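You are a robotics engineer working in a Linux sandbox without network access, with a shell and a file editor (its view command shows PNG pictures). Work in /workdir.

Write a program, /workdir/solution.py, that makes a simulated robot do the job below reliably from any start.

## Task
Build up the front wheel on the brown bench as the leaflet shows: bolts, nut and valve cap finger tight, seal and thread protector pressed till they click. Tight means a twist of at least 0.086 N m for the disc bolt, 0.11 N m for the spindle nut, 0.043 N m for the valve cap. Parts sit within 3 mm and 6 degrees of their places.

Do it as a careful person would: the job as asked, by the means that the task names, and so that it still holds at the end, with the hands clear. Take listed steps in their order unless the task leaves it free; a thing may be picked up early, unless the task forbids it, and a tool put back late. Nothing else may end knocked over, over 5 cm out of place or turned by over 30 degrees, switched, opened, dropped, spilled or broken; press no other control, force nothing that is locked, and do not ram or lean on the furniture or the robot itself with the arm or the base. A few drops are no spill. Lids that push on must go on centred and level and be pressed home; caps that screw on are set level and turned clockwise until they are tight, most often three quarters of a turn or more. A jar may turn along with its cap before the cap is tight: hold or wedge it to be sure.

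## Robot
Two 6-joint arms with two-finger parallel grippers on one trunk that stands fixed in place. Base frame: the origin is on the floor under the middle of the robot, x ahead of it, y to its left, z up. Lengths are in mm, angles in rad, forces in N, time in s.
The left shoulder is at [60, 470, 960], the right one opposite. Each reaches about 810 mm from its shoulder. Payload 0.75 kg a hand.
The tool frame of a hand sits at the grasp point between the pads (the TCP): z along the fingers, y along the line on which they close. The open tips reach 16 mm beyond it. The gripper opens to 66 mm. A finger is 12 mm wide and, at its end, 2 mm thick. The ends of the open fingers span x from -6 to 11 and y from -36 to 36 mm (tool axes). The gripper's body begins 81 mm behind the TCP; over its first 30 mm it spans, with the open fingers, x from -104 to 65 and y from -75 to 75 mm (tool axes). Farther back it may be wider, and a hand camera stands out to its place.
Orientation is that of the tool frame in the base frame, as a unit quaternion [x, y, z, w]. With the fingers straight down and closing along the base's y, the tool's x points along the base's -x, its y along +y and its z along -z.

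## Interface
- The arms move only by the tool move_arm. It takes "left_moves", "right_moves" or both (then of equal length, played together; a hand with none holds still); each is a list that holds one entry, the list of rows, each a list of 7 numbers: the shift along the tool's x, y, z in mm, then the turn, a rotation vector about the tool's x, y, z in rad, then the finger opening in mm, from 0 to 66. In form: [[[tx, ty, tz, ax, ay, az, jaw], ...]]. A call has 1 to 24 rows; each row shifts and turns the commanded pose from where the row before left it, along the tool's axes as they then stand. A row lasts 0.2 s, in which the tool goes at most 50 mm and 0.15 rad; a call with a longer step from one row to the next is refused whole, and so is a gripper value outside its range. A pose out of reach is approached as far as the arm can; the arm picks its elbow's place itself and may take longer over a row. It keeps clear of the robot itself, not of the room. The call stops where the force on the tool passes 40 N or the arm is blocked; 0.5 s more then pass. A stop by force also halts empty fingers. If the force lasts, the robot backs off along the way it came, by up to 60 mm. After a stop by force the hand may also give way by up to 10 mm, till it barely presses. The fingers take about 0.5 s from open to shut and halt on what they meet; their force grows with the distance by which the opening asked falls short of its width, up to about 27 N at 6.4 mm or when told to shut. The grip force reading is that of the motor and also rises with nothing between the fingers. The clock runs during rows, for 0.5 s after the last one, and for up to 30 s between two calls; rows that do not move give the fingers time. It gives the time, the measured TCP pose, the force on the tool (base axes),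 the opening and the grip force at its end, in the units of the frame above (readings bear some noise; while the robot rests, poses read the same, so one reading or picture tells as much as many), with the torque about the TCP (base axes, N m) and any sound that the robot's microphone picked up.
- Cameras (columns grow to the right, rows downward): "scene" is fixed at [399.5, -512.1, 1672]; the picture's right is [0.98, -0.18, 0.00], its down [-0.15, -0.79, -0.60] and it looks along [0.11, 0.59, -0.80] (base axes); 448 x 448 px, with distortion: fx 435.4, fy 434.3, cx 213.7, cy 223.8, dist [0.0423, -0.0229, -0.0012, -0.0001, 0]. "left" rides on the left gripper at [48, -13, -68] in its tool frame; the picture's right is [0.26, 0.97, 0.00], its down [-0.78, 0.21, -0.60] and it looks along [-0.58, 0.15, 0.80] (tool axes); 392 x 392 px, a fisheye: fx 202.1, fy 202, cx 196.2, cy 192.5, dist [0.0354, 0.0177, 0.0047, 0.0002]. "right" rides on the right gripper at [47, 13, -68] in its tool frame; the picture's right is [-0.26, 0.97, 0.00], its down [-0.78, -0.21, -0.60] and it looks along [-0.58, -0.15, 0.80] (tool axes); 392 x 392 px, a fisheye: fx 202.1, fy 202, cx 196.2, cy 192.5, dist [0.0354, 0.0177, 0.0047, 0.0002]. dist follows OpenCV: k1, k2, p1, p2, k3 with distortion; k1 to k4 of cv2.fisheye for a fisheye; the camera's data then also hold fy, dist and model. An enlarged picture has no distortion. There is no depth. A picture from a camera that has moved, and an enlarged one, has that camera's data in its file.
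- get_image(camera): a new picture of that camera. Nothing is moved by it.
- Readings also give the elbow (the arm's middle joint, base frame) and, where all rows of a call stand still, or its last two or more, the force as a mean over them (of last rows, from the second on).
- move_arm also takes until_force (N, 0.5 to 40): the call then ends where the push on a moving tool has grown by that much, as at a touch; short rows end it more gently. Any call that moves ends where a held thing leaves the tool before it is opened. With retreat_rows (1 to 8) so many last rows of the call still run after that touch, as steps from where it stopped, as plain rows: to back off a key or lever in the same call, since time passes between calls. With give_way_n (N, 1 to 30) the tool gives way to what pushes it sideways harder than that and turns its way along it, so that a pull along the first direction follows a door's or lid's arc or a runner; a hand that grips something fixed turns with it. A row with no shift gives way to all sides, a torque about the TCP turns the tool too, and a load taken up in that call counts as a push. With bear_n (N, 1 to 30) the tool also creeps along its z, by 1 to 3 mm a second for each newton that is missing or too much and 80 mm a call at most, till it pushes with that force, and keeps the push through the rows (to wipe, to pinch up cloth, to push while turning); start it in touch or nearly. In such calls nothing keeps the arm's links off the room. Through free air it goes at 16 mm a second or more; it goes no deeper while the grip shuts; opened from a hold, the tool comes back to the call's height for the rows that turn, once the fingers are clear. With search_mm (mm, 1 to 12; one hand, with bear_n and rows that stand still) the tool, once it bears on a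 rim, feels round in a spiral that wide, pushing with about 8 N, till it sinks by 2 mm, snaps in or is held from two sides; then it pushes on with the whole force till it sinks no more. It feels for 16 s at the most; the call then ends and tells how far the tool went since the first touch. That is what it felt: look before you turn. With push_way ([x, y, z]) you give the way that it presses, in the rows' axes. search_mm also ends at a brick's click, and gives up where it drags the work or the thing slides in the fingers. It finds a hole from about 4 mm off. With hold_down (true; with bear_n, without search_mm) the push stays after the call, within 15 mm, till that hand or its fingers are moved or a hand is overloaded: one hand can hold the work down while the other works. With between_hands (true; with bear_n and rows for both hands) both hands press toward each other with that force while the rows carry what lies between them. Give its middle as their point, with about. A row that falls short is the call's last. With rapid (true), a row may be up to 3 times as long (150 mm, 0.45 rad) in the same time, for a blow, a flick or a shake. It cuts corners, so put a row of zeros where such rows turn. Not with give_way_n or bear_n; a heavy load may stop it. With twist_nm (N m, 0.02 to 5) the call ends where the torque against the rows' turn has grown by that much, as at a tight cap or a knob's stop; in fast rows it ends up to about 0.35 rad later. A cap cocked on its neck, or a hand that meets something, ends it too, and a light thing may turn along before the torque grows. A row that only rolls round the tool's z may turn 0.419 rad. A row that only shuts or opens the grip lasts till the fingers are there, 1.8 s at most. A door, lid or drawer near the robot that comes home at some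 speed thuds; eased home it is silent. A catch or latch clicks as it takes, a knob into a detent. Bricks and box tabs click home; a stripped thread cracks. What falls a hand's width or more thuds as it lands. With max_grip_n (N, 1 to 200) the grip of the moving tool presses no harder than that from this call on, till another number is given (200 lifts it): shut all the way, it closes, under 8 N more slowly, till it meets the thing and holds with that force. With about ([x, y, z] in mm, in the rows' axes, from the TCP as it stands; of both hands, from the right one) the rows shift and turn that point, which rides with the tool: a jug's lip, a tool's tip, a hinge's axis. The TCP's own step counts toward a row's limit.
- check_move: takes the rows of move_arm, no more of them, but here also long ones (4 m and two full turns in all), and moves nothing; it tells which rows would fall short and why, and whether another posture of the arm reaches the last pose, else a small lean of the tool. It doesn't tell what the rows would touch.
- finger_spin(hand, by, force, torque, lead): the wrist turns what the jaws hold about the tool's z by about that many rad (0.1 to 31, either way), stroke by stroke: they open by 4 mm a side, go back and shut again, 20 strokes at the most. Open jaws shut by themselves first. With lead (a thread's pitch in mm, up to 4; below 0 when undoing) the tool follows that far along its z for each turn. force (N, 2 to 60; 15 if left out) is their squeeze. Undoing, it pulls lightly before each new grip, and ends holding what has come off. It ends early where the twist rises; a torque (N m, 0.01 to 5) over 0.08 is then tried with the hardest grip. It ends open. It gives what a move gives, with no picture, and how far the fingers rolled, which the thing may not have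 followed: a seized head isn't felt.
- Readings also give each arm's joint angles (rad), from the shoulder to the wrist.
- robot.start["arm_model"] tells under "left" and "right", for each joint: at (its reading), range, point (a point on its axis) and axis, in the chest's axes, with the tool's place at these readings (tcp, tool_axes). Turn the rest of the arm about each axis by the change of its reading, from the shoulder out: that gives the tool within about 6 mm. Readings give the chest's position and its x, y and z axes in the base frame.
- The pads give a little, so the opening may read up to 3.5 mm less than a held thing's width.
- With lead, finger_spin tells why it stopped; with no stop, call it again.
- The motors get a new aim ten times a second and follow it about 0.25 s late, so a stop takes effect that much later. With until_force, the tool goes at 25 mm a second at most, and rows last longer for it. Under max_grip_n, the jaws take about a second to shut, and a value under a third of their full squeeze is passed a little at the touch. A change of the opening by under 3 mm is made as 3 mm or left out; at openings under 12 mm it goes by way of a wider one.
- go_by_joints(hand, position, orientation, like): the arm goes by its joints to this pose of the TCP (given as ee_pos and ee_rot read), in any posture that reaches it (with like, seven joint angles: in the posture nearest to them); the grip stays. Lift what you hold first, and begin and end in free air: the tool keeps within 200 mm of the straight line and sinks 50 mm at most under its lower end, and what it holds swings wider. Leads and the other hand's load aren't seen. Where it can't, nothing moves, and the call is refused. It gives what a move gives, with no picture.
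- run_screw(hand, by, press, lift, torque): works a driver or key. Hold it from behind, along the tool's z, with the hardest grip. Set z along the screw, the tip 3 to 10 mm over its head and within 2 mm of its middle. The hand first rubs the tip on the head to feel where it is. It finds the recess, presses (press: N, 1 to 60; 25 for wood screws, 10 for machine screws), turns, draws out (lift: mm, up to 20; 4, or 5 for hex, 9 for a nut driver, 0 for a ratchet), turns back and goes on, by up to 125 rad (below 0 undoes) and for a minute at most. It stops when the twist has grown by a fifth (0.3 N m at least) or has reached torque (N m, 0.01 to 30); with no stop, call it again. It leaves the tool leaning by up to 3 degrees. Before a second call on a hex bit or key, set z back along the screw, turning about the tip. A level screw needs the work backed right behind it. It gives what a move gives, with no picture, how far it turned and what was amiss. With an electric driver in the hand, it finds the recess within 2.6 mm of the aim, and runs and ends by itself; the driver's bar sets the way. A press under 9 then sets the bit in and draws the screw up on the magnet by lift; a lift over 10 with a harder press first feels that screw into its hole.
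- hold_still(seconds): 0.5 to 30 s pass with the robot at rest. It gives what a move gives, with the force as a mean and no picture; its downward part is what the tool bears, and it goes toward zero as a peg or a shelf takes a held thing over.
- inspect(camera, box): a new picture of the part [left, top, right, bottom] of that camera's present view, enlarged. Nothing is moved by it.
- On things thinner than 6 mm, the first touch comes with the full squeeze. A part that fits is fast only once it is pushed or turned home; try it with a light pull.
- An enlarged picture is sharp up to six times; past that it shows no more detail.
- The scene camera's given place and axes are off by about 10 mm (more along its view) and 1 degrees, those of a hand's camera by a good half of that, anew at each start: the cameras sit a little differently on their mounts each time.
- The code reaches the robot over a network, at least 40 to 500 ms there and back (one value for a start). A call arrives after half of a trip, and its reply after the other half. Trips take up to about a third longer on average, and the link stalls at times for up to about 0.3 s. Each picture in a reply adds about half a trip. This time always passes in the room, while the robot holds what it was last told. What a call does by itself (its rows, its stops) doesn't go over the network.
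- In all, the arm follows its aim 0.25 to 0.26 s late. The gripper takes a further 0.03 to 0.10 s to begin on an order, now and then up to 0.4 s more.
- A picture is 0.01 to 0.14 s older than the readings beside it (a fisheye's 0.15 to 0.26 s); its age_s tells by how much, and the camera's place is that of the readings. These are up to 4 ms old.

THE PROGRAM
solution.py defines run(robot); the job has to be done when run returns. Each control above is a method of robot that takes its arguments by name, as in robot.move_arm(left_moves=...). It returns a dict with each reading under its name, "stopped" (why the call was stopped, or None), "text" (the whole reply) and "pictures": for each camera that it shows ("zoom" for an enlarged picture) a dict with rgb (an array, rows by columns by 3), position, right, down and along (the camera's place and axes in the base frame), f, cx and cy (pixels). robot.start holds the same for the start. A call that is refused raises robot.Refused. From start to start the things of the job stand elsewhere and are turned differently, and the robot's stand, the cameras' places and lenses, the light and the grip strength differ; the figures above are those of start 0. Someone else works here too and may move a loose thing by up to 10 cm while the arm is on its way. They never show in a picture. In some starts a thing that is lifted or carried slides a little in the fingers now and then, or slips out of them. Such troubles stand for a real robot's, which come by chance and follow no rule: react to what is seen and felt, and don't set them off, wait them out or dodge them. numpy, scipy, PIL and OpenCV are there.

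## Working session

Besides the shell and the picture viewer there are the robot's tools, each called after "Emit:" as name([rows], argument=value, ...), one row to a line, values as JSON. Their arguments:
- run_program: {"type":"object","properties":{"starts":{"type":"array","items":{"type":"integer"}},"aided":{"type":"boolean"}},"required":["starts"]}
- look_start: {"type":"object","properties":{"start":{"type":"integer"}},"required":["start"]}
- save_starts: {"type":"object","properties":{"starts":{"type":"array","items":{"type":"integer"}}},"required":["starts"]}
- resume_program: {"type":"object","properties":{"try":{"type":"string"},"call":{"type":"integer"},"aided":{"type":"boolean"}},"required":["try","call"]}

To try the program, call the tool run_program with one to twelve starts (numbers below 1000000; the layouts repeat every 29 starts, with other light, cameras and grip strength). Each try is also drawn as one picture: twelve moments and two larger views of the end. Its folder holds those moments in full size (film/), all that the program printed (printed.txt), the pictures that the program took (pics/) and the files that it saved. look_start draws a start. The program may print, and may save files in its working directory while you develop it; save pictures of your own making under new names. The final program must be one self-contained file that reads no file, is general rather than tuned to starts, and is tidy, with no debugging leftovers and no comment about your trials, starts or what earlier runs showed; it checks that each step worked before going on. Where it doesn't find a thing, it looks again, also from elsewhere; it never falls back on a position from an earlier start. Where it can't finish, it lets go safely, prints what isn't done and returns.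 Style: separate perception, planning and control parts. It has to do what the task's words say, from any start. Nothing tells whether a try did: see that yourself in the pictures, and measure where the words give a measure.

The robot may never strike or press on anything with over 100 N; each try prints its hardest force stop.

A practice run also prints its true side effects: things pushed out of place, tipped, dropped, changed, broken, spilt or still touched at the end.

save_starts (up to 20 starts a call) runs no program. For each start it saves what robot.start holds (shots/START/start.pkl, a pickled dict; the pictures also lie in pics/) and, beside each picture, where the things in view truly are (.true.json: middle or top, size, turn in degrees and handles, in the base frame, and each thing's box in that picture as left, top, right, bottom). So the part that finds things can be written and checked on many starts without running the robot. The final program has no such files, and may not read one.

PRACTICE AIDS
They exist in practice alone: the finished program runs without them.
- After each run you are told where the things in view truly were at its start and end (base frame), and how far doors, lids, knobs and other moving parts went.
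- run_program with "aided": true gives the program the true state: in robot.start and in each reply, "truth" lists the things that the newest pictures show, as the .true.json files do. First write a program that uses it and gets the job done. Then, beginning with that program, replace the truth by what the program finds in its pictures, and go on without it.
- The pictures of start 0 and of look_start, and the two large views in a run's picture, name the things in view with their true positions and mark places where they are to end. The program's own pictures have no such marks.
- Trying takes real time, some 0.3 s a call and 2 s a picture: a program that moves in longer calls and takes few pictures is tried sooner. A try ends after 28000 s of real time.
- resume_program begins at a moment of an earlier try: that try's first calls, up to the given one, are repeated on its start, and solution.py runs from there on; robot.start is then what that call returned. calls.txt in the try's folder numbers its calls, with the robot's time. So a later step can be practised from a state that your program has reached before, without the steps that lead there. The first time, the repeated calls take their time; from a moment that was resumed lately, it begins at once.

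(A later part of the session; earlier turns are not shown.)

```bash
cd /workdir; cat src/j_steps.py src/k_main.py
```

```text
# =====================================================================================
# Control: the steps of the leaflet
# =====================================================================================

class Fitter:
    """Sets parts on the wheel with the left hand and presses them home."""

    def __init__(self, shop):
        self.shop, self.room, self.hand = shop, shop.room, shop.left
        self.arm, self.eye, self.planner = shop.left.arm, shop.left.eye, shop.left.planner
        self.heights = {}       # of each threaded part, after each turn's worth of strokes

    def on_spindle(self, z):
        return self.room.hub + (z - FLANGE) * UP

    def spindle_strokes(self, kind, angle):
        toes = FLANGE, SPINDLE_TOP + kind.toe + 15
        return self.planner.strokes(self.room.hub, toes, kind.width + 9, angle)

    def bring(self, kind, angle=0.0):
        """Fetches a part for the spindle; gives the turn that the hand can make there."""
        self.shop.watch_wheel()
        return self.fetch(kind, self.spindle_strokes(kind, angle))

    def fetch(self, kind, strokes):
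        if not strokes:
            raise Trouble(f"the place of the {kind.name} is out of reach")
        self.shop.fetch(kind, [stroke.lean for stroke in strokes[:4]
                               if stroke.merit > strokes[0].merit - 0.1])
        say("fetched", kind.name, self.hand.lean / DEG)
        return min(strokes, key=lambda stroke: abs(stroke.lean - self.hand.lean))

    def feel_face(self, tool):
        """How much higher than in this pose the held part meets the face beside its hole."""
        arm, beside = self.arm, shifted(tool, -9 * level(yaw_of(tool)))
        arm.move(shifted(beside, 4 * UP))
        arm.approach(shifted(beside, -4 * UP))
        error = (arm.at(self.hand.foot) - apply(tool, self.hand.foot))[2]
        arm.follow([shifted(beside, 3 * UP), shifted(beside, 7 * UP), shifted(tool, 7 * UP)])
        say("face", error)
        return np.clip(error, -3, 3)

    def enter(self, mouth, yaw, depth):
        """Feels round for the pin, or the hole, that has its mouth there, and starts the part."""
        arm, hand = self.arm, self.hand

        def sunk():
            return mouth[2] + error - arm.at(hand.foot)[2]

        for count in range(16):
            if count % 4 == 0:
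                hand.see_hold()
                error = self.feel_face(hand.tool_for(mouth, yaw)) if hand.part.kind is BOLT else 0
                tool = hand.tool_for(mouth + error * UP, yaw)
                arm.settle(shifted(tool, 4 * UP), hand.foot, side=0.7, height=1.2)
            offset = -0.75 * np.sqrt(count) * level(yaw + 2.4 * (count - 1))
            arm.approach(shifted(tool, offset - 3 * UP))
            say("try", offset, arm.at(hand.foot) - mouth, sunk())
            if sunk() > 1.2:
                arm.shift((3 - depth) * UP, step=2)
                if sunk() < depth / 2:
                    arm.wiggle()
                hand.see_hold()
                say("in", arm.at(hand.foot) - mouth, sunk())
                if sunk() > depth / 2 and length((arm.at(hand.foot) - mouth)[:2]) < 5.5:
                    return
            arm.move(shifted(tool, offset + 5 * UP), step=4)
        raise Trouble(f"the {hand.part.kind.name} doesn't go in its place")

    def start(self, name, stroke, mouth, depth=8.0):
        """Sets the held part on the wheel. If it slips out there, it may drop into its place."""
        hand, part = self.hand, self.hand.part
        hover = max(14, SPINDLE_TOP - 6 - mouth[2] - part.kind.toe)
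        self.arm.travel(hand.tool_for(mouth + hover * UP, stroke.entry))
        hand.check_grip()
        try:
            self.enter(mouth, stroke.entry, depth)
        except Lost:
            self.shop.mount(name, part, stroke, mouth)
            hand.let_go(SPINDLE_TOP + 10)
            self.see_height(part, mouth[2] - SEATS[part.kind])
            raise Trouble(f"the {part.kind.name} slipped from the fingers") from None
        self.shop.mount(name, part, stroke, mouth - depth * UP)

    def lower(self, z):
        """Slides the held part down till its underside is at this height."""
        part = self.hand.part
        part.pose[2, 3] = z
        self.arm.move(self.hand.tool_for(part.place, yaw_of(self.arm.goal)), step=4)

    def twist(self, point, yaw, lean, force, offset=0.0):
        """Turns the hand to this heading while its point, kept on the spindle's axis, bears down."""
        arm, start = self.arm, yaw_of(self.arm.goal)
        place = self.on_spindle(arm.at(point)[2]) + offset
        tool = hand_pose(place, start, lean, point)
        return arm.follow([tool] * 3 + poses_round(tool, place, wrap(yaw - start)),
                          push=-force * UP, point=point)

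    def tamp(self, stroke, opening, top, done):
        """Bears down with a fingertip on each side of the spindle, harder and harder."""
        arm, force, offset = self.arm, 12, np.zeros(3)
        arm.grip(opening)
        for _ in range(12):
            arm.settle(hand_pose(self.on_spindle(top + 6), stroke.middle, stroke.lean), side=1,
                       height=2)
            arm.shift(-7 * UP, step=3)
            for yaw in (stroke.first, stroke.last, stroke.middle):
                stopped = self.twist(TOE, yaw, stroke.lean, force, offset)
                miss = arm.at(TOE) - self.on_spindle(top)
                offset[:2] = np.clip(offset[:2] - 0.5 * miss[:2], -4, 4)
                say("tamp", force, miss, top + miss[2], arm.force)
                if stopped or done(top + miss[2]) or length(miss[:2]) > 3.5:
                    break
            arm.relax()
            force, top = min(force + 3 * (miss[2] > -1.5), 28), top + miss[2]
            if done(top) and (self.clicked() or miss[2] > -0.7):
                break
        arm.rise(max(top, SPINDLE_TOP) + 10)

    def see_height(self, part, above):
        """Looks, from other sides if need be, for a part that is at most so far over its seat."""
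        seat = SEATS[part.kind]
        for eye in self.hand.views(part.place * [1, 1, 0] + 885 * UP, 160):
            if eye.check_height(part, seat - 2, seat + above):
                return part.place[2] - seat
        raise Lost(part, "to be seen in its place")

    def check_seat(self, part, limit=2.5):
        if self.see_height(part, 6) > limit:
            raise Trouble(f"the {part.kind.name} stands proud of its seat")

    def slip_on(self, kind):
        """Carries a loose part down the spindle, as far as the fingers can follow it."""
        if kind not in self.shop.mounted:
            self.start(kind, self.bring(kind), self.on_spindle(SPINDLE_TOP))
            self.lower(max(SEATS[kind] + 1, SPIGOT + 4 - kind.toe))
            self.hand.let_go(SPINDLE_TOP)
        with suppress(Lost if kind is TUBE else ()):    # deep in the hub it may be out of sight
            self.check_seat(self.shop.mounted[kind][0])

    def start_bearing(self):
        """Works the tight bearing down the spindle by twisting it to and fro."""
        arm, hand, stroke, force = self.arm, self.hand, self.bring(BEARING, 50 * DEG), 8
        self.start(BEARING, stroke, self.on_spindle(SPINDLE_TOP))
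        self.lower(884)
        for count in range(24):
            before = arm.at(TOE)[2]
            self.twist(hand.foot, (stroke.first, stroke.last)[count % 2], stroke.lean, force)
            say("twist", force, arm.at(hand.foot) - self.on_spindle(0), arm.force, arm.width)
            force += 1.5 * (before - arm.at(TOE)[2] < 1.5)
            if arm.at(TOE)[2] < SPIGOT + 1 or force > 19 or not hand.holds():
                break
        arm.relax()
        hand.let_go(SPINDLE_TOP)

    def fit_bearing(self):
        if BEARING not in self.shop.mounted:
            self.start_bearing()
        part, stroke = self.shop.mounted[BEARING]
        self.see_height(part, 40)
        self.tamp(stroke, 16, part.top[2], lambda top: top < BEARING_TOP + 1.2)
        self.check_seat(part)

    def fit_seal(self):
        arm, hand = self.arm, self.hand
        if SEAL not in self.shop.mounted:
            stroke = self.bring(SEAL, 20 * DEG)
            arm.sounds.clear()
            self.start(SEAL, stroke, self.on_spindle(SPINDLE_TOP))
            arm.settle(hand.tool_for(self.on_spindle(SPIGOT + 5), stroke.entry), hand.foot)
            self.lower(SPIGOT - 1)
            hand.let_go(SPINDLE_TOP)
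        self.click_home(*self.shop.mounted[SEAL], opening=26)

    def fit_protector(self):
        arm, hand = self.arm, self.hand
        if PROTECTOR not in self.shop.mounted:
            stroke = self.bring(PROTECTOR)
            arm.sounds.clear()
            self.start(PROTECTOR, stroke, self.on_spindle(SPINDLE_TOP), 5)
            for force in takewhile(lambda _: not self.clicked() and hand.holds(), range(6, 27, 4)):
                self.twist(hand.foot, stroke.entry, stroke.lean, force)
                say("push", force, arm.at(hand.foot) - self.on_spindle(0), arm.force, arm.width)
            arm.relax()
            hand.let_go(SPINDLE_TOP + 12)
        self.click_home(*self.shop.mounted[PROTECTOR], opening=6)

    def clicked(self):
        """Whether the part was heard to go home, and not to pop off since."""
        heard = " ".join(self.arm.sounds).split("pop")[-1]
        return "snap" in heard or "click" in heard

    def click_home(self, part, stroke, opening):
        if not self.clicked():
            with suppress(Lost):    # while it's loose it may lie askew
                self.see_height(part, 14)
            self.tamp(stroke, opening, part.top[2], lambda _: self.clicked())
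        if not self.clicked():
            raise Trouble(f"the {part.kind.name} doesn't click home")
        self.check_seat(part, 5.5)

    def turn(self, part, stroke):
        """Makes one clockwise stroke and swings back; tells whether the fingers had the part."""
        arm, kind, thread = self.arm, part.kind, THREADS[part.kind]
        swing = stroke.tools(part.place, part.place[2] + thread.toe)
        if not arm.is_at(swing[0], PAD, 1.6, 1.2):
            arm.settle(swing[0], PAD, side=1.6, height=1.2)
        opening, spread = arm.jaw, stroke.spread(stroke.first)
        width = arm.grip(thread.pinch + spread) - spread
        if not max(kind.width - 4.5, thread.pinch + 1) < width < kind.width + 5.5:
            say("missed", arm.width, arm.at(PAD) - apply(swing[0], PAD))
            arm.grip(opening)
            return False
        say("grip", arm.width, arm.at(PAD) - apply(swing[0], PAD))
        arm.jaw = thread.pinch
        arm.follow(swing[1:], **({} if stroke.brace is None else {"twist_nm": 2}))
        say("  end", arm.width, arm.at(PAD) - apply(swing[-1], PAD), yaw_of(arm.tool) / DEG, arm.force)
        if min(length(arm.at(PAD) - apply(tool, PAD)) for tool in swing) > 12:
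            raise Trouble(f"the {kind.name} has levered the hand aside")
        back = [tool for tool in swing[::-1] if wrap(yaw_of(tool) - yaw_of(arm.goal)) > 0.02]
        arm.follow(back or swing[:1], opening=opening)
        return True

    def gauge(self, part, stroke):
        """The height of a threaded part, seen the same way every time, or None."""
        seen, z, thread = Part(part.kind, part.pose), part.place[2], THREADS[part.kind]
        toe = thread.catch + thread.toe + 2 + 60 * max(0, stroke.lean - 20 * DEG)
        self.arm.move(stroke.tools(part.place, toe)[0])
        return seen.place[2] if self.eye.check_height(seen, z - 4, z + 5) else None

    def screw(self, part, stroke):
        """Turns a part down to its seat, and on till the fingers have long been slipping on it."""
        arm, kind, seat, thread = self.arm, part.kind, SEATS[part.kind], THREADS[part.kind]
        feed = thread.pitch * (stroke.first - stroke.last) / (2 * np.pi)
        heights, misses = self.heights.setdefault(part, []), 0
        say("stroke", stroke.lean / DEG, stroke.first / DEG, stroke.last / DEG, stroke.brace)
        arm.jaw = 1.15 * kind.width + 8 + stroke.spread(stroke.first)
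        arm.travel(stroke.tools(part.place, SPINDLE_TOP + 5)[0])
        for _ in takewhile(lambda _: misses < 4, range(16)):
            height = self.gauge(part, stroke)
            if height is None:
                misses += 2
            else:
                heights.append(height)
                error = np.clip(heights[0] - thread.catch, -2, 2)
                part.pose[2, 3] = np.clip(height - error / 2, seat, thread.catch)
                if is_tight(heights, thread.pitch) and height - error < seat + 1.6:
                    return arm.rise(SPINDLE_TOP + 10)
            strokes = np.ceil(thread.pitch / feed - 0.1)
            while strokes and misses < 4:
                if self.turn(part, stroke):
                    strokes, misses = strokes - 1, max(0, misses - 0.2)
                    part.pose[2, 3] = max(seat, part.place[2] - feed)
                else:
                    misses += 1
        if not heights:
            raise Lost(part, "to be seen in its place")
        raise Trouble(f"the {kind.name} doesn't come tight")

    def start_thread(self, name, stroke, mouth, depth):
        kind = self.hand.part.kind
        self.heights[self.hand.part] = []
        self.start(name, stroke, mouth, depth)
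        self.lower(THREADS[kind].catch - 1)
        if kind is BOLT:
            self.arm.wiggle(3)
        self.hand.let_go(SPINDLE_TOP - 5)

    def stand_up(self, part, stroke):
        """Rights a bolt that has missed its thread and leans in its hole; tells if it did lean."""
        arm, thread = self.arm, THREADS[BOLT]
        heads = (eye.find_leaning_head(part) for eye in self.hand.views(part.top, 160))
        head = next((head for head in heads if head is not None), None)
        if head is None:
            return False
        arm.jaw, tool = 24, grip_pose(head, head[2] - 2, stroke.entry, stroke.lean)
        arm.travel(kept_above(tool, SPINDLE_TOP + 5))
        arm.settle(shifted(tool, 14 * UP), PAD, side=1.2, height=2)
        arm.move(tool, step=4)
        arm.grip(0)
        say("stand", arm.width, arm.at(PAD) - apply(tool, PAD))
        arm.move(grip_pose(part.place, FLANGE + thread.toe, stroke.entry, stroke.lean), step=2)
        for depth in (2, 4, 6):
            arm.wiggle(depth)
            say("  wiggle", arm.width, arm.at(PAD) - apply(arm.goal, PAD))
        arm.grip(24)
        arm.rise(SPINDLE_TOP)
        return True

    def fit_bolt(self, number):
        if number not in self.shop.mounted:
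            self.shop.watch_wheel()
            mouth = apply(self.room.wheel, BOLT_HOLES[number] + DISC_THICKNESS * UP)
            stroke = self.fetch(BOLT, self.planner.bolt_strokes(mouth))
            self.hand.see_hold()    # over the hole the spindle may hide it
            self.start_thread(number, stroke, mouth, 10)
        try:
            self.screw(*self.shop.mounted[number])
        except Lost:
            if self.stand_up(*self.shop.mounted[number]):
                raise Trouble(f"the {BOLT.name} had missed its thread") from None
            raise

    def fit_nut(self):
        """It is turned with leaning fingers, as upright ones would catch on its corners."""
        if NUT not in self.shop.mounted:
            self.start_thread(NUT, self.bring(NUT), self.on_spindle(SPINDLE_TOP), 6)
        self.screw(self.shop.mounted[NUT][0], max(self.spindle_strokes(NUT, 120 * DEG),
                                                  key=lambda s: (s.lean > 32 * DEG, s.merit)))

    def find_valve(self):
        self.shop.watch_wheel()
        stem = Part(STEM, pose(at=apply(self.room.wheel, VALVE) - STEM.height * UP))
        for eye in self.hand.views(stem.top, 150):
            if eye.check_part(stem, 6):
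                say("valve", stem.top - apply(self.room.wheel, VALVE))
                return stem.top
        raise Trouble("the valve isn't to be seen")

    def fit_cap(self):
        if CAP not in self.shop.mounted:
            mouth = self.find_valve()
            stroke = self.fetch(CAP, self.planner.strokes(mouth, (870, 900), 22, 150 * DEG))
            self.start_thread(CAP, stroke, mouth, 5)
        self.screw(*self.shop.mounted[CAP])


def is_tight(heights, pitch):
    """Whether a part, measured after each turn's worth of strokes, has stopped sinking."""
    near_end = np.flatnonzero(np.array(heights) < np.mean(heights[-2:]) + 0.5 * pitch)[0]
    rate = (heights[0] - heights[near_end]) / near_end if near_end else pitch / 2
    return (len(heights) - 1 - near_end) * min(rate, pitch) > 1.7


class DiscStep:
    """Carries the brake disc to the hub and works it into its seat."""

    def __init__(self, shop):
        self.shop, self.room = shop, shop.room
        self.arm, self.eye, self.planner = shop.left.arm, shop.left.eye, shop.left.planner
        self.failed = []        # the places, from its middle, where a grip has failed
        self.place = None       # about where it is once it has been sought on its rest

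    def fit(self):
        if self.place is None:
            self.shop.watch_wheel()
            self.bring(self.shop.disc)
        elif self.see_on_hub() is None:
            self.bring(self.shop.seek_disc(self.place))
        seat = inverse(self.room.wheel) @ self.seat()
        self.shop.hub_shape = disc_shape().moved(seat) + solid(13, 0, 50)

    def see_on_hub(self):
        for eye in self.shop.left.views(self.room.hub, 190, 3):
            disc = eye.find_disc_on_hub(self.room.wheel)
            if disc is not None:
                return disc
        return None

    def check_grip(self):
        self.place = self.arm.at()
        if self.arm.width < 18:
            raise Trouble("the brake disc isn't in the fingers")

    def bring(self, disc):
        self.place = disc[:3, 3]
        plan = plan_disc(self.planner, disc, rest_points(self.shop.disc), self.failed)
        if plan is None:
            raise Trouble("no way to carry the brake disc")
        grip, release = plan
        say("plan", plan_disc.note)
        try:
            disc = self.take(disc, grip)
            if length((disc[:3, 3] - self.room.hub)[:2]) < 45:      # it leans on the spindle
                return self.let_go(release)
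            disc = self.lift(disc, grip)
        except Trouble:
            self.failed.append((disc @ grip - disc)[:3, 3])
            raise
        try:
            self.set_down(grip, release)
        except Trouble:
            self.set_down(grip, disc @ grip)
            raise

    def take(self, disc, grip):
        """Grips the disc by its inner ring; gives its pose as seen from close by."""
        arm = self.arm
        arm.jaw = 33
        arm.travel(nudged(disc @ grip, [0, 0, -45, 0, 0, 0]))
        disc = self.eye.check_disc([disc @ pose(rot_z(a * DEG)) for a in (0, -3, 3, -6, 6)], 15)
        if disc is None:
            raise Trouble("the brake disc isn't where it was")
        tool = disc @ grip
        arm.settle(nudged(tool, [0, 0, -24, 0, 0, 0]), DISC_PAD, side=1.5, height=2)
        if not (arm.move(tool, step=8) or arm.approach(tool)) and arm.is_at(tool, DISC_PAD, 1, 1, 3):
            arm.settle(tool, DISC_PAD, side=1, height=1)
        say("take", arm.at(DISC_PAD) - apply(tool, DISC_PAD))
        if arm.is_at(tool, DISC_PAD, 1, 1, 6) and arm.grip(0) > 18:
            arm.load = apply(inverse(arm.tool) @ disc, post_points((0, 0), 110, -15, 0, 2))
            arm.weight = DISC_WEIGHT
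            self.room.posts.pop("disc", None)
            return disc
        self.draw_back(arm.tool)
        raise Trouble("the fingers don't get hold of the brake disc")

    def lift(self, disc, grip):
        """Far out the disc is too heavy and is first drawn nearer; gives where it was lifted."""
        arm = self.arm
        for relief in (disc_burden(arm.linkage, disc, disc @ grip) - 0.25, 0.35, 0.35):
            if relief > 0:
                disc = drawn_nearer(arm.linkage, disc, relief)
                arm.move(shifted(disc @ grip, 6 * UP), step=3)
                say("drawn", 42 * relief, arm.at(DISC_PAD) - apply(arm.goal, DISC_PAD), arm.width)
            stopped = arm.move(shifted(disc @ grip, disc_lift(self.planner, disc, grip)), step=5)
            self.check_grip()
            if not stopped:
                return disc
        self.let_go(disc @ grip)
        raise Trouble("something holds the brake disc down")

    def carry(self, grip, tool):
        """Under this load friction alone may pass for a force; after a stop it goes more slowly."""
        arm = self.arm
        arm.lag = 0.5 * arm.lag
        for step in (14, 9, 6, 4, 3):
            self.check_grip()
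            if not arm.follow(disc_route(self.room.hub, grip, arm.goal, tool, step)):
                return self.check_grip()
        raise Trouble("something is in the way of the brake disc")

    def set_down(self, grip, tool):
        arm = self.arm
        self.carry(grip, shifted(tool, 55 * UP))
        say("over", arm.width, arm.at(DISC_PAD) - apply(arm.goal, DISC_PAD), self.eye.look(arm.at(), 100) and "")
        arm.settle(shifted(tool, 48 * UP), DISC_PAD, side=2.2, height=3)
        arm.settle(shifted(tool, 6 * UP), DISC_PAD, side=2, height=2)
        self.let_go(tool)

    def let_go(self, tool):
        arm = self.arm
        arm.move(tool, step=2)
        arm.weight /= 2
        arm.move(tool)
        say("down", arm.width, arm.at(DISC_PAD) - apply(tool, DISC_PAD))
        arm.load, arm.weight = (), 0.0
        self.draw_back(tool)

    def draw_back(self, tool):
        self.arm.grip(31)
        self.arm.move(nudged(tool, [0, 0, -25, 0, 0, 0]), step=5)
        self.arm.rise(SPINDLE_TOP + 10)

    def seat(self):
        """Pulls the disc by a spoke onto the spigot and its holes over the hub's; gives its pose."""
        arm, grip = self.arm, spoke_grip(self.planner)
        for attempt in range(10):
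            seat, disc = self.room.wheel @ pose(at=DISC_THICKNESS * UP), self.see_on_hub()
            if disc is None:
                raise Trouble("the brake disc isn't on the hub")
            miss = twist_between(seat, disc)
            say("disc", miss / [1, 1, 1, DEG, DEG, DEG])
            centred = length(miss[:3]) < 2.2 and tilt_of(disc) < 0.8 * DEG
            if centred and length(miss[:2]) + 40 * abs(miss[5]) < 0.8 + 0.1 * attempt:
                return disc
            arm.jaw = 24
            arm.travel(shifted(disc @ grip, 40 * UP))
            arm.settle(shifted(disc @ grip, 17 * UP), side=1.2, height=2)
            arm.settle(disc @ grip, side=1, height=2)
            if arm.grip(0) > 8:
                goal = seat @ inverse(disc) @ arm.tool
                goal = shifted(goal, (arm.tool - goal)[2, 3] * UP)
                arm.load, arm.weight = [inverse(grip)[:3, 3]], DISC_WEIGHT / 2
                if centred:
                    arm.drag(goal, TOE, 4, near=0.3)
                else:
                    arm.drag(goal, arm.load[0], 14, near=0.3)
                arm.load, arm.weight = (), 0.0
                arm.relax()
            arm.grip(24)
            arm.rise(DISC_TOP + 12)
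        raise Trouble("the brake disc doesn't sit in its seat")


# =====================================================================================
# The job
# =====================================================================================

def leaflet(shop):
    """The steps in their order, each with what it achieves."""
    fitter = Fitter(shop)
    return [("finding the wheel", shop.get_bearings),
            ("finding the parts", shop.survey),
            (TUBE.name, partial(fitter.slip_on, TUBE)),
            (BEARING.name, fitter.fit_bearing),
            (SEAL.name, fitter.fit_seal),
            ("brake disc", DiscStep(shop).fit),
            *((f"{BOLT.name} {n + 1}", partial(fitter.fit_bolt, n)) for n in range(4)),
            (COLLAR.name, partial(fitter.slip_on, COLLAR)),
            (WASHER.name, partial(fitter.slip_on, WASHER)),
            (NUT.name, fitter.fit_nut),
            (CAP.name, fitter.fit_cap),
            (PROTECTOR.name, fitter.fit_protector)]


def carry_out(shop, step):
    """Tries a step a few times; gives the trouble that remains, or None."""
    trouble = None
    for _ in range(7):
        try:
            if trouble is not None:
                print(f"Trying again, as {trouble}")
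                shop.recover(trouble)
            return step()
        except Exception as error:      # whatever it is, the hands mustn't be left in the work
            say("TROUBLE", error)
            trouble = error
        if isinstance(trouble, Missing):
            break
    return trouble


def run(robot):
    shop = Workshop(robot)
    steps = leaflet(shop)
    for index, (name, step) in enumerate(steps):
        trouble = carry_out(shop, step)
        if trouble is not None:
            print(f"Not done, as {trouble}: {', '.join(name for name, _ in steps[index:])}")
            break
        print(f"Done: {name}")
    try:
        shop.clear_hands()
        for hand in shop.hands:
            hand.park()
    except (Trouble, robot.Refused) as trouble:
        print(f"The hands aren't clear, as {trouble}")
```

```bash
cd /workdir; cat src/b_parts.py src/g_arm.py src/h_handling.py
```

```text
# =====================================================================================
# The workplace and the kit (heights over the floor; all else is measured from the spindle)
# =====================================================================================

BENCH, TYRE, BEARING_TOP, FLANGE, SPIGOT, SPINDLE_TOP = 740.0, 815.0, 862.0, 865.0, 869.0, 910.0
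BOLT_HOLES = np.array([(28, -28, 0), (28, 28, 0), (-28, -28, 0), (-28, 28, 0)], float)
VALVE = np.array([-171.4, -15.0, 877.2 - FLANGE])
DISC_THICKNESS = 3.5
DISC_TOP = FLANGE + DISC_THICKNESS

# Points of the hand, in the tool's frame.
TIP = np.array([3.0, 0.0, 16.2])      # between the middles of the fingertips
TOE = np.array([10.7, 0.0, 17.3])     # between those of their corners that a lean brings lowest
HEEL = np.array([-4.0, 0.0, 17.3])    # the same for a backward lean
PAD = np.array([4.4, 0.0, 11.0])      # where the axis of a held part passes
LENS = np.array([48.0, 0.0, -70.0])   # about where the camera is
SHOULDERS = {"left": (60, 470, 960), "right": (60, -470, 960)}
CAMERA_MOUNTS = {"left": pose(from_rotvec([-0.5434, -0.4183, 1.2642]), [48.3, -12.4, -70.2]),
                 "right": pose(from_rotvec([-0.4478, -0.5824, 1.7592]), [48.0, 12.6, -67.5])}


# =====================================================================================
# Control: one soft arm
# =====================================================================================

class Trouble(Exception):
    """A step didn't work."""


class Lost(Trouble):
    """A part isn't where it was thought to be."""

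    def __init__(self, part, where):
        super().__init__(f"the {part.kind.name} isn't {where}")
        self.part = part


class Missing(Trouble):
    """A thing isn't to be seen anywhere, so there is no use in trying again."""


class Arm:
    """Moves one hand to true poses, allowing for its joints' friction, sag and give."""
    PLAY = np.array([2.6, 6.5, 5, 2.5, 3, 3]) * 1e-3        # rad by which friction holds joints back
    DRAG = np.array([1, 1, 0, 5]) * 1e-3                    # more of it, to the N m of the arm's weight
    STICK = np.array([0.6, 1, 1, 0.7, 1, 0.7])              # how much of that outlasts a row
    SAG = np.array([2.35, 1.9, 8, 3]) * 1e-3                # rad to the N m of the arm's weight
    GIVE = np.array([14.5, 4.1, 3.2, 19, 11, 90]) * 1e-3    # rad to the N m of a load
    RUN_UP = np.array([-3, 12, -10, -3, -5, -3]) * 1e-3     # the last motion before a precise stop
    OPEN = 66.0
    SHORT = "out of reach"

    def __init__(self, robot, side, calibration, planner):
        self.robot, self.side, self.calibration, self.planner = robot, side, calibration, planner
        self.linkage = planner.linkage
        self.jaw, self.load, self.weight, self.sounds = self.OPEN, (), 0.0, []
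        self.lag = np.zeros(6)
        self.read(robot.start)
        self.rest()

    def read(self, reply):
        def reading(name):
            return np.array(reply[f"{self.side}_{name}"], float)

        axes = Rotation.from_quat(reading("ee_rot")).as_matrix()
        self.joints = self.linkage.joints(pose(axes, reading("ee_pos")))
        self.posture, self.force = reading("joint angles"), reading("wrist_force")
        self.width, self.still = float(reading("gripper_width")), False
        if reply.get("heard"):
            self.sounds.append(str(reply["heard"]))
        return reply

    @property
    def tool(self):
        return self.calibration.true_tool(self.side, self.joints)

    def at(self, point=TOE):
        return apply(self.tool, point)

    def send(self, aims, **options):
        """Plays commanded poses as rows; tells why that was stopped, or None."""
        rows, before = [], self.aim
        for aim in aims:
            hop = twist_between(before, aim)
            count = int(max(length(hop[:3]) / 45, length(hop[3:]) / 0.145)) + 1
            for step in poses_between(before, aim, count):
                rows.append((step, [float(v) for v in (*twist_between(before, step), self.jaw)]))
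                before = step
        for first in range(0, len(rows), 24):
            batch = rows[first:first + 24]
            self.aim = batch[-1][0]
            moves = {f"{self.side}_moves": [[row for _, row in batch]]}
            reply = self.read(self.robot.move_arm(**moves, **options))
            if reply["stopped"] or self.SHORT in reply["text"]:
                self.rest()
                return reply["stopped"] or self.SHORT
        return None

    def command(self, aim):
        """Sets the commanded pose outright, which suits only one that is very near."""
        try:
            self.aim, before = aim, self.aim
            self.read(self.robot.go_by_joints(
                hand=self.side, position=aim[:3, 3].tolist(), like=self.posture.tolist(),
                orientation=Rotation.from_matrix(aim[:3, :3]).as_quat().tolist()))
        except self.robot.Refused:
            self.aim = before
            return False
        return True

    def rest(self):
        """Takes the present pose as the commanded one, which a stop leaves unknown."""
        self.goal, self.way, self.push = self.tool, np.zeros(6), np.zeros(3)
        self.aim = self.linkage.tool(self.joints)
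        self.command(self.aim_for(self.joints))

    def give(self, q, push, point):
        """How far the joints yield when this point of the hand pushes with that force."""
        levers = self.linkage.jacobian(q, apply(self.linkage.tool(q), point))[:3] / 1000
        return self.GIVE * (push @ levers)

    def aim_for(self, q, point=TOE):
        """The command under which the joints come to these readings, the way they now move."""
        torques = self.linkage.weight_torques(q)
        play = self.PLAY + np.r_[0, self.DRAG * np.abs(torques), 0]
        lag = self.lag * (1 if self.weight else (1 + self.way * np.sign(self.RUN_UP)) / 2)
        give = self.give(q, self.push, point)
        if self.weight:
            give += self.give(q, self.weight * UP, np.mean(self.load, 0))
        return self.linkage.tool(q + lag + play * self.way + give - np.r_[0, self.SAG * torques, 0])

    def follow(self, tools, push=(0, 0, 0), point=TOE, opening=None, **options):
        """Takes any new opening and goes through the poses, while the push changes by 5 N a row."""
        start, change = self.push, np.array(push, float) - self.push
        rise = max(1, int(np.ceil(length(change) / 5)))
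        aims, before = [], self.calibration.joints_for(self.side, self.goal)
        tools = list(tools) + [tools[-1]] * (rise - len(tools))
        path = [self.calibration.joints_for(self.side, tool) for tool in tools]
        if np.any(path < np.minimum(JOINT_LOW, before) - 0.17) or np.any(path > JOINT_HIGH + 0.17):
            raise Trouble(f"the {self.side} arm can't take a pose that the step needs")
        for row, q in enumerate(path):
            self.way, before = np.clip(self.STICK * self.way + (q - before) / 0.004, -1, 1), q
            self.push = start + change * min(1, (row + 1) / rise)
            aims.append(self.aim_for(q, point))
        if opening is not None:
            self.jaw, aims = opening, [self.aim] + aims
        self.goal = tools[-1]
        return self.send(aims, **options)

    def move(self, tool, step=12.0, **options):
        """Goes straight, by so many mm a row."""
        hop = twist_between(self.goal, tool)
        count = int(max(length(hop[:3]) / step, length(hop[3:]) / 0.08)) + 1
        return self.follow(poses_between(self.goal, tool, count), **options)

    def shift(self, by, **options):
        return self.move(shifted(self.goal, by), **options)

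    def wiggle(self, depth=0.0):
        """Makes a small circle, so much deeper, which works a held part into its hole."""
        self.follow([shifted(self.goal, by) for by in 1.5 * level(SIXTHS) - depth * UP] + [self.goal])

    def rise(self, height):
        """Goes straight up till the toes are truly this high."""
        for _ in range(4):
            if self.at()[2] < height:
                self.follow(self.planner.climb(self.goal, height + 4 - self.at()[2], 8)[1:])

    def bear_with(self, stopped, count):
        """Near full stretch the joints' friction alone may pass for a force and stop the arm."""
        if count > 3 or self.joints[2] > 1.15 or "force" not in stopped:
            raise Trouble(f"the {self.side} arm was {stopped}")

    def travel(self, tool, step=35.0):
        """Goes there round what is in the way."""
        self.lag = 0.7 * self.lag
        for count in range(1, 9):
            route = self.planner.route(self.goal, tool, max(self.jaw, self.width), self.load, step)
            if route is None:
                raise Trouble(f"the {self.side} arm has no free way")
            stopped = self.follow(route)
            if not stopped:
                return
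            self.bear_with(stopped, count)

    def approach(self, tool):
        """Comes to a near pose with each joint on the same side of its friction every time."""
        q = self.calibration.joints_for(self.side, tool)
        self.way = -np.sign(self.RUN_UP)
        stopped = self.send([self.aim_for(q - self.RUN_UP)])
        if stopped:
            return stopped
        self.goal, self.way = tool, np.sign(self.RUN_UP)
        return None if self.command(self.aim_for(q)) else self.send([self.aim_for(q)])

    def is_at(self, tool, point, side, height, slack=1.0):
        miss = self.at(point) - apply(tool, point)
        return max(length(miss[:2]) / side, abs(miss[2]) / height,
                   length(twist_between(self.tool, tool)[3:]) / DEG) < slack

    def settle(self, tool, point=TOE, side=0.7, height=1.2):
        """Corrects the command, in free air, till the point is about that near to its place."""
        stops, lag = 0, self.lag
        for slack in (1, 1, 1.1, 1.25, 1.4, 1.6, 1.8, 2, 2.5, 3):
            far = distance_between(self.goal, tool) > 3
            stopped = (far or self.weight or self.push.any()) and self.move(tool, step=8)
            if not (stopped or self.weight or side > 1.3 and self.is_at(tool, point, side, height)):
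                stopped = self.approach(tool)
            if stopped == self.SHORT and self.is_at(tool, point, 1, 1, 4):
                return
            if stopped:
                stops += 1
                self.bear_with(stopped, stops)
            elif self.is_at(tool, point, side, height, slack):
                return
            else:
                self.learn(0.9 if length(self.at(point) - apply(tool, point)) > 1.5 else 0.5)
        say("unsettled", self.at(point) - apply(tool, point))
        self.lag = lag

    def learn(self, gain):
        miss = self.calibration.joints_for(self.side, self.goal) - self.joints
        self.lag = np.clip(self.lag + gain * miss, -0.025, 0.025)

    def drag(self, tool, point, limit, near=0.4):
        """Pulls a held thing level with a growing force till the point is at its place."""
        push = np.zeros(3)
        for _ in range(12):
            stopped = self.move(tool, step=3, push=push, point=point)
            miss = (apply(tool, point) - self.at(point))[:2]
            if stopped or length(miss) < near:
                break
            levers = self.linkage.jacobian(self.joints, self.at(point))[:2]
            push[:2] += 700 * np.linalg.solve(levers * self.GIVE @ levers.T, miss)
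            push *= min(1, limit / length(push))

    def relax(self):
        """Stops pushing on what the hand touches."""
        self.move(self.tool)

    def grip(self, opening):
        self.jaw = np.clip(opening, 0, self.OPEN)
        self.send([self.aim])
        return self.width

    def wait(self, seconds=0.5):
        self.read(self.robot.hold_still(seconds=seconds))
        self.still = True

    def come_to_rest(self):
        if not self.still:
            self.wait(0.6)


# =====================================================================================
# Control: taking, carrying and setting down the small parts
# =====================================================================================

class Hand:
    """An arm with its camera and what it holds."""

    def __init__(self, arm, eye):
        self.arm, self.eye, self.planner, self.room = arm, eye, arm.planner, arm.planner.room
        self.part, self.hold = None, None

    @property
    def foot(self):
        """The middle of the held part's underside, in the tool's frame."""
        return self.hold[:3, 3]

    @property
    def lean(self):
        """The lean at which the held part is upright."""
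        return lean_of(inverse(self.hold))

    def park(self, lean=10 * DEG):
        """Stands out of the other arm's way."""
        tool = hand_pose(self.planner.linkage.shoulder + [260 + 200 * np.sin(lean), 0, 40], 0, lean)
        if not np.allclose(tool, self.arm.goal):
            self.arm.travel(tool)

    def find_fingers(self):
        pictures = []
        for lean in np.array([10, 30, 50, 20, 40, 0]) * DEG:
            self.park(lean)
            pictures.append(self.eye.look_at_fingers())
            if len(pictures) > 2 and self.eye.check_fingers(pictures, 1 - 0.06 * len(pictures)):
                return
        raise Trouble(f"the {self.arm.side} camera can't make out the fingers")

    def views(self, place, distance, count=4):
        """Gives the eye again and again, each time with another view of the place."""
        self.arm.jaw = self.arm.OPEN
        for _, tool in self.planner.views(place, distance)[:3 * count:3]:
            self.arm.travel(tool)
            yield self.eye

    def grasp_for(self, part, leans=None):
        """The best plain grip with one of these leans; without them, the best of any sort."""
        kind, ignore = part.kind, (part, part.stand)
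        if part.lying and leans is None:
            return self.planner.moving_grasp(part)
        if part.lying:
            return self.planner.lying_grasp(part, leans)
        grasp = self.planner.grasp(kind, part.place, LEANS if leans is None else leans,
                                   heading(part.pose[:3, 0]), ignore)
        if grasp.tool is None and leans is None:
            return self.planner.cramped_grasp(kind, part.place, ignore)
        return grasp

    def hover(self, part, leans):
        """Stands some way over the grip on a part; gives the poses that lead from there to here."""
        grasp = self.grasp_for(part, leans)
        if grasp.tool is None:
            raise Trouble(f"no free way to the {part.kind.name}")
        way = self.planner.way_out(grasp, 16, (part, part.stand))
        self.arm.jaw = grasp.opening
        self.arm.travel(way[-1])
        return way

    def see(self, part, reach):
        if not self.eye.check_part(part, reach):
            raise Lost(part, "where it was")
        self.room.note(part)

    def glance(self, place):
        """Notes any parts that have come to stand round this place."""
        middle = np.array([place[0], place[1], BENCH])
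        found = self.eye.find_parts(self.eye.look(middle + 10 * UP, 80), middle,
                                    self.room.small_posts())
        for part in likeliest_parts([item for item in found if item[0] > 1.2], []):
            say("glance", part.kind.name, part.place)
            self.room.note(part)

    def glance_ahead(self, place):
        """Looks, past the held part, at the place where it is to stand."""
        yaw, lean = self.planner.bearing_of(place), 20 * DEG if self.part.lying else self.lean
        tools = [hand_pose(place + height * UP - back * level(yaw + turn), yaw + turn, lean)
                 for height, back, turn in product((130, 160), (60, 30, 0), (0, 0.5, -0.5))]
        self.arm.travel(max(tools, key=lambda tool: (
            self.planner.reaches(tool), min(self.planner.clearance(tool, 40, load=self.arm.load), 25))))
        self.glance(place)

    def reach_in(self, way):
        """Goes through these poses, precisely at both ends; a way that is blocked is noted."""
        try:
            self.arm.settle(way[0], PAD, side=1.5, height=2)
            self.arm.follow(way[1:])
            self.arm.settle(way[-1], PAD, side=0.9, height=0.9)
        except Trouble:
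            self.planner.blocked.append(way[-1])
            raise

    def take(self, part, leans=None):
        """Takes a part. One that lies counts as upright from then on if leans are given."""
        arm, kind = self.arm, part.kind
        clear, part.landmark = 6 if part.lying else int((kind.height - kind.toe + 9) / 5), None
        self.hover(part, leans)
        self.see(part, 22)
        self.glance(part.middle)
        way, planned = self.hover(part, leans), part.middle
        arm.follow(way[clear::2][::-1])
        self.see(part, 5)
        way = [shifted(tool, part.middle - planned) for tool in way]
        self.reach_in(way[clear::-1])
        if part.lying and leans is None:
            self.part, self.hold = part, inverse(arm.tool) @ part.pose
        else:
            self.part, self.hold, part.pose = part, hold_of(arm.tool, part), pose(at=part.place)
        arm.grip(kind.squeeze)
        say("took", kind.name, arm.width)
        arm.load = apply(self.hold, post_points((0, 0), kind.width / 2, 0, kind.height, 2))
        self.room.posts.pop(part, None)
        arm.follow(way[1:6] + way[6::2])
        self.check_grip()

    def holds(self):
        """A hard part shows in the opening; a soft one may have to be seen."""
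        kind, width = self.part.kind, self.arm.width
        if not kind.squeeze:
            return kind.width - 5 < width < (kind.height if kind is BOLT else kind.width) + 3
        if abs(width - kind.squeeze) > 0.8:
            return width > kind.squeeze
        seen = self.eye.check_held(kind, self.hold)
        return seen is not None and length(seen[:3, 3] - self.foot) < 3

    def check_grip(self):
        if not self.holds():
            raise Lost(self.part, "in the fingers")

    def see_hold(self):
        self.check_grip()
        seen = self.eye.check_held(self.part.kind, self.hold)
        say("hold", self.part.kind.name, self.arm.width, None if seen is None else twist_between(self.hold, seen) / [1, 1, 1, DEG, DEG, DEG])
        if seen is not None:
            self.hold = seen

    def tool_for(self, place, yaw):
        """The tool's pose, with this heading, in which the held part stands upright at the place."""
        return pose(rot_z(yaw - yaw_of(inverse(self.hold))), place) @ inverse(self.hold)

    def put(self, place, turn, stand=None):
        """Stands the held part on the bench or in a stand."""
        arm, part = self.arm, self.part
        tool = self.planner.grasp(part.kind, place, [self.lean], turn, [stand]).tool
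        if tool is None:
            raise Trouble(f"no way to set the {part.kind.name} down")
        yaw, depth = yaw_of(tool), stand.top[2] - place[2] if stand else 0
        arm.travel(self.tool_for(place + (depth + 20) * UP, yaw))
        self.see_hold()
        arm.settle(self.tool_for(place + (depth + 5) * UP, yaw), self.foot, side=1.0)
        tool = kept_above(self.tool_for(place, yaw), place[2] + min(part.kind.toe - 1, depth + 2))
        arm.move(shifted(tool, -UP), step=3)
        if arm.at(self.foot)[2] > apply(tool, self.foot)[2] + 1.2:
            arm.shift(-4 * UP, step=2)
        say("put", part.kind.name, arm.at(self.foot) - place)
        if arm.at(self.foot)[2] > apply(tool, self.foot)[2] + 3:
            raise Trouble(f"something is in the way of the {part.kind.name}")
        self.leave(pose((tool @ self.hold)[:3, :3], place), stand)

    def lay(self, place, turn):
        """Lays the held part on the bench, as it lay before it was taken but for the turn."""
        lies = lying_pose(self.part.kind, place, turn)
        tool = lies @ inverse(self.hold)
        self.arm.travel(shifted(tool, 25 * UP))
        self.check_grip()
        self.arm.settle(shifted(tool, 6 * UP), side=2)
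        self.arm.move(tool, step=2)
        self.leave(lies, None)

    def leave(self, where, stand):
        part = self.part
        part.pose, part.landmark, part.stand = where, None, stand
        self.room.note(part)
        self.let_go(max(top for *_, top in self.room.posts[part]))

    def let_go(self, top):
        """Opens the fingers and lifts them over this height."""
        self.arm.grip(max(self.part.kind.width, self.arm.width) + 9)
        self.part, self.arm.load = None, ()
        self.arm.rise(top + 10)

    def withdraw(self):
        """Lifts the hand away from whatever it was at."""
        arm = self.arm
        arm.weight = 0.0
        arm.relax()
        if self.part is None:
            arm.load = ()
            arm.grip(arm.width + 9)
        if arm.at()[2] < TYRE:
            arm.follow(self.planner.way_out(Grasp(0, arm.goal, arm.width), 16, self.room.posts))
        arm.rise(SPINDLE_TOP + 20 + (self.part.kind.toe if self.part else 0))
        if self.part is None:
            arm.grip(arm.OPEN)
```

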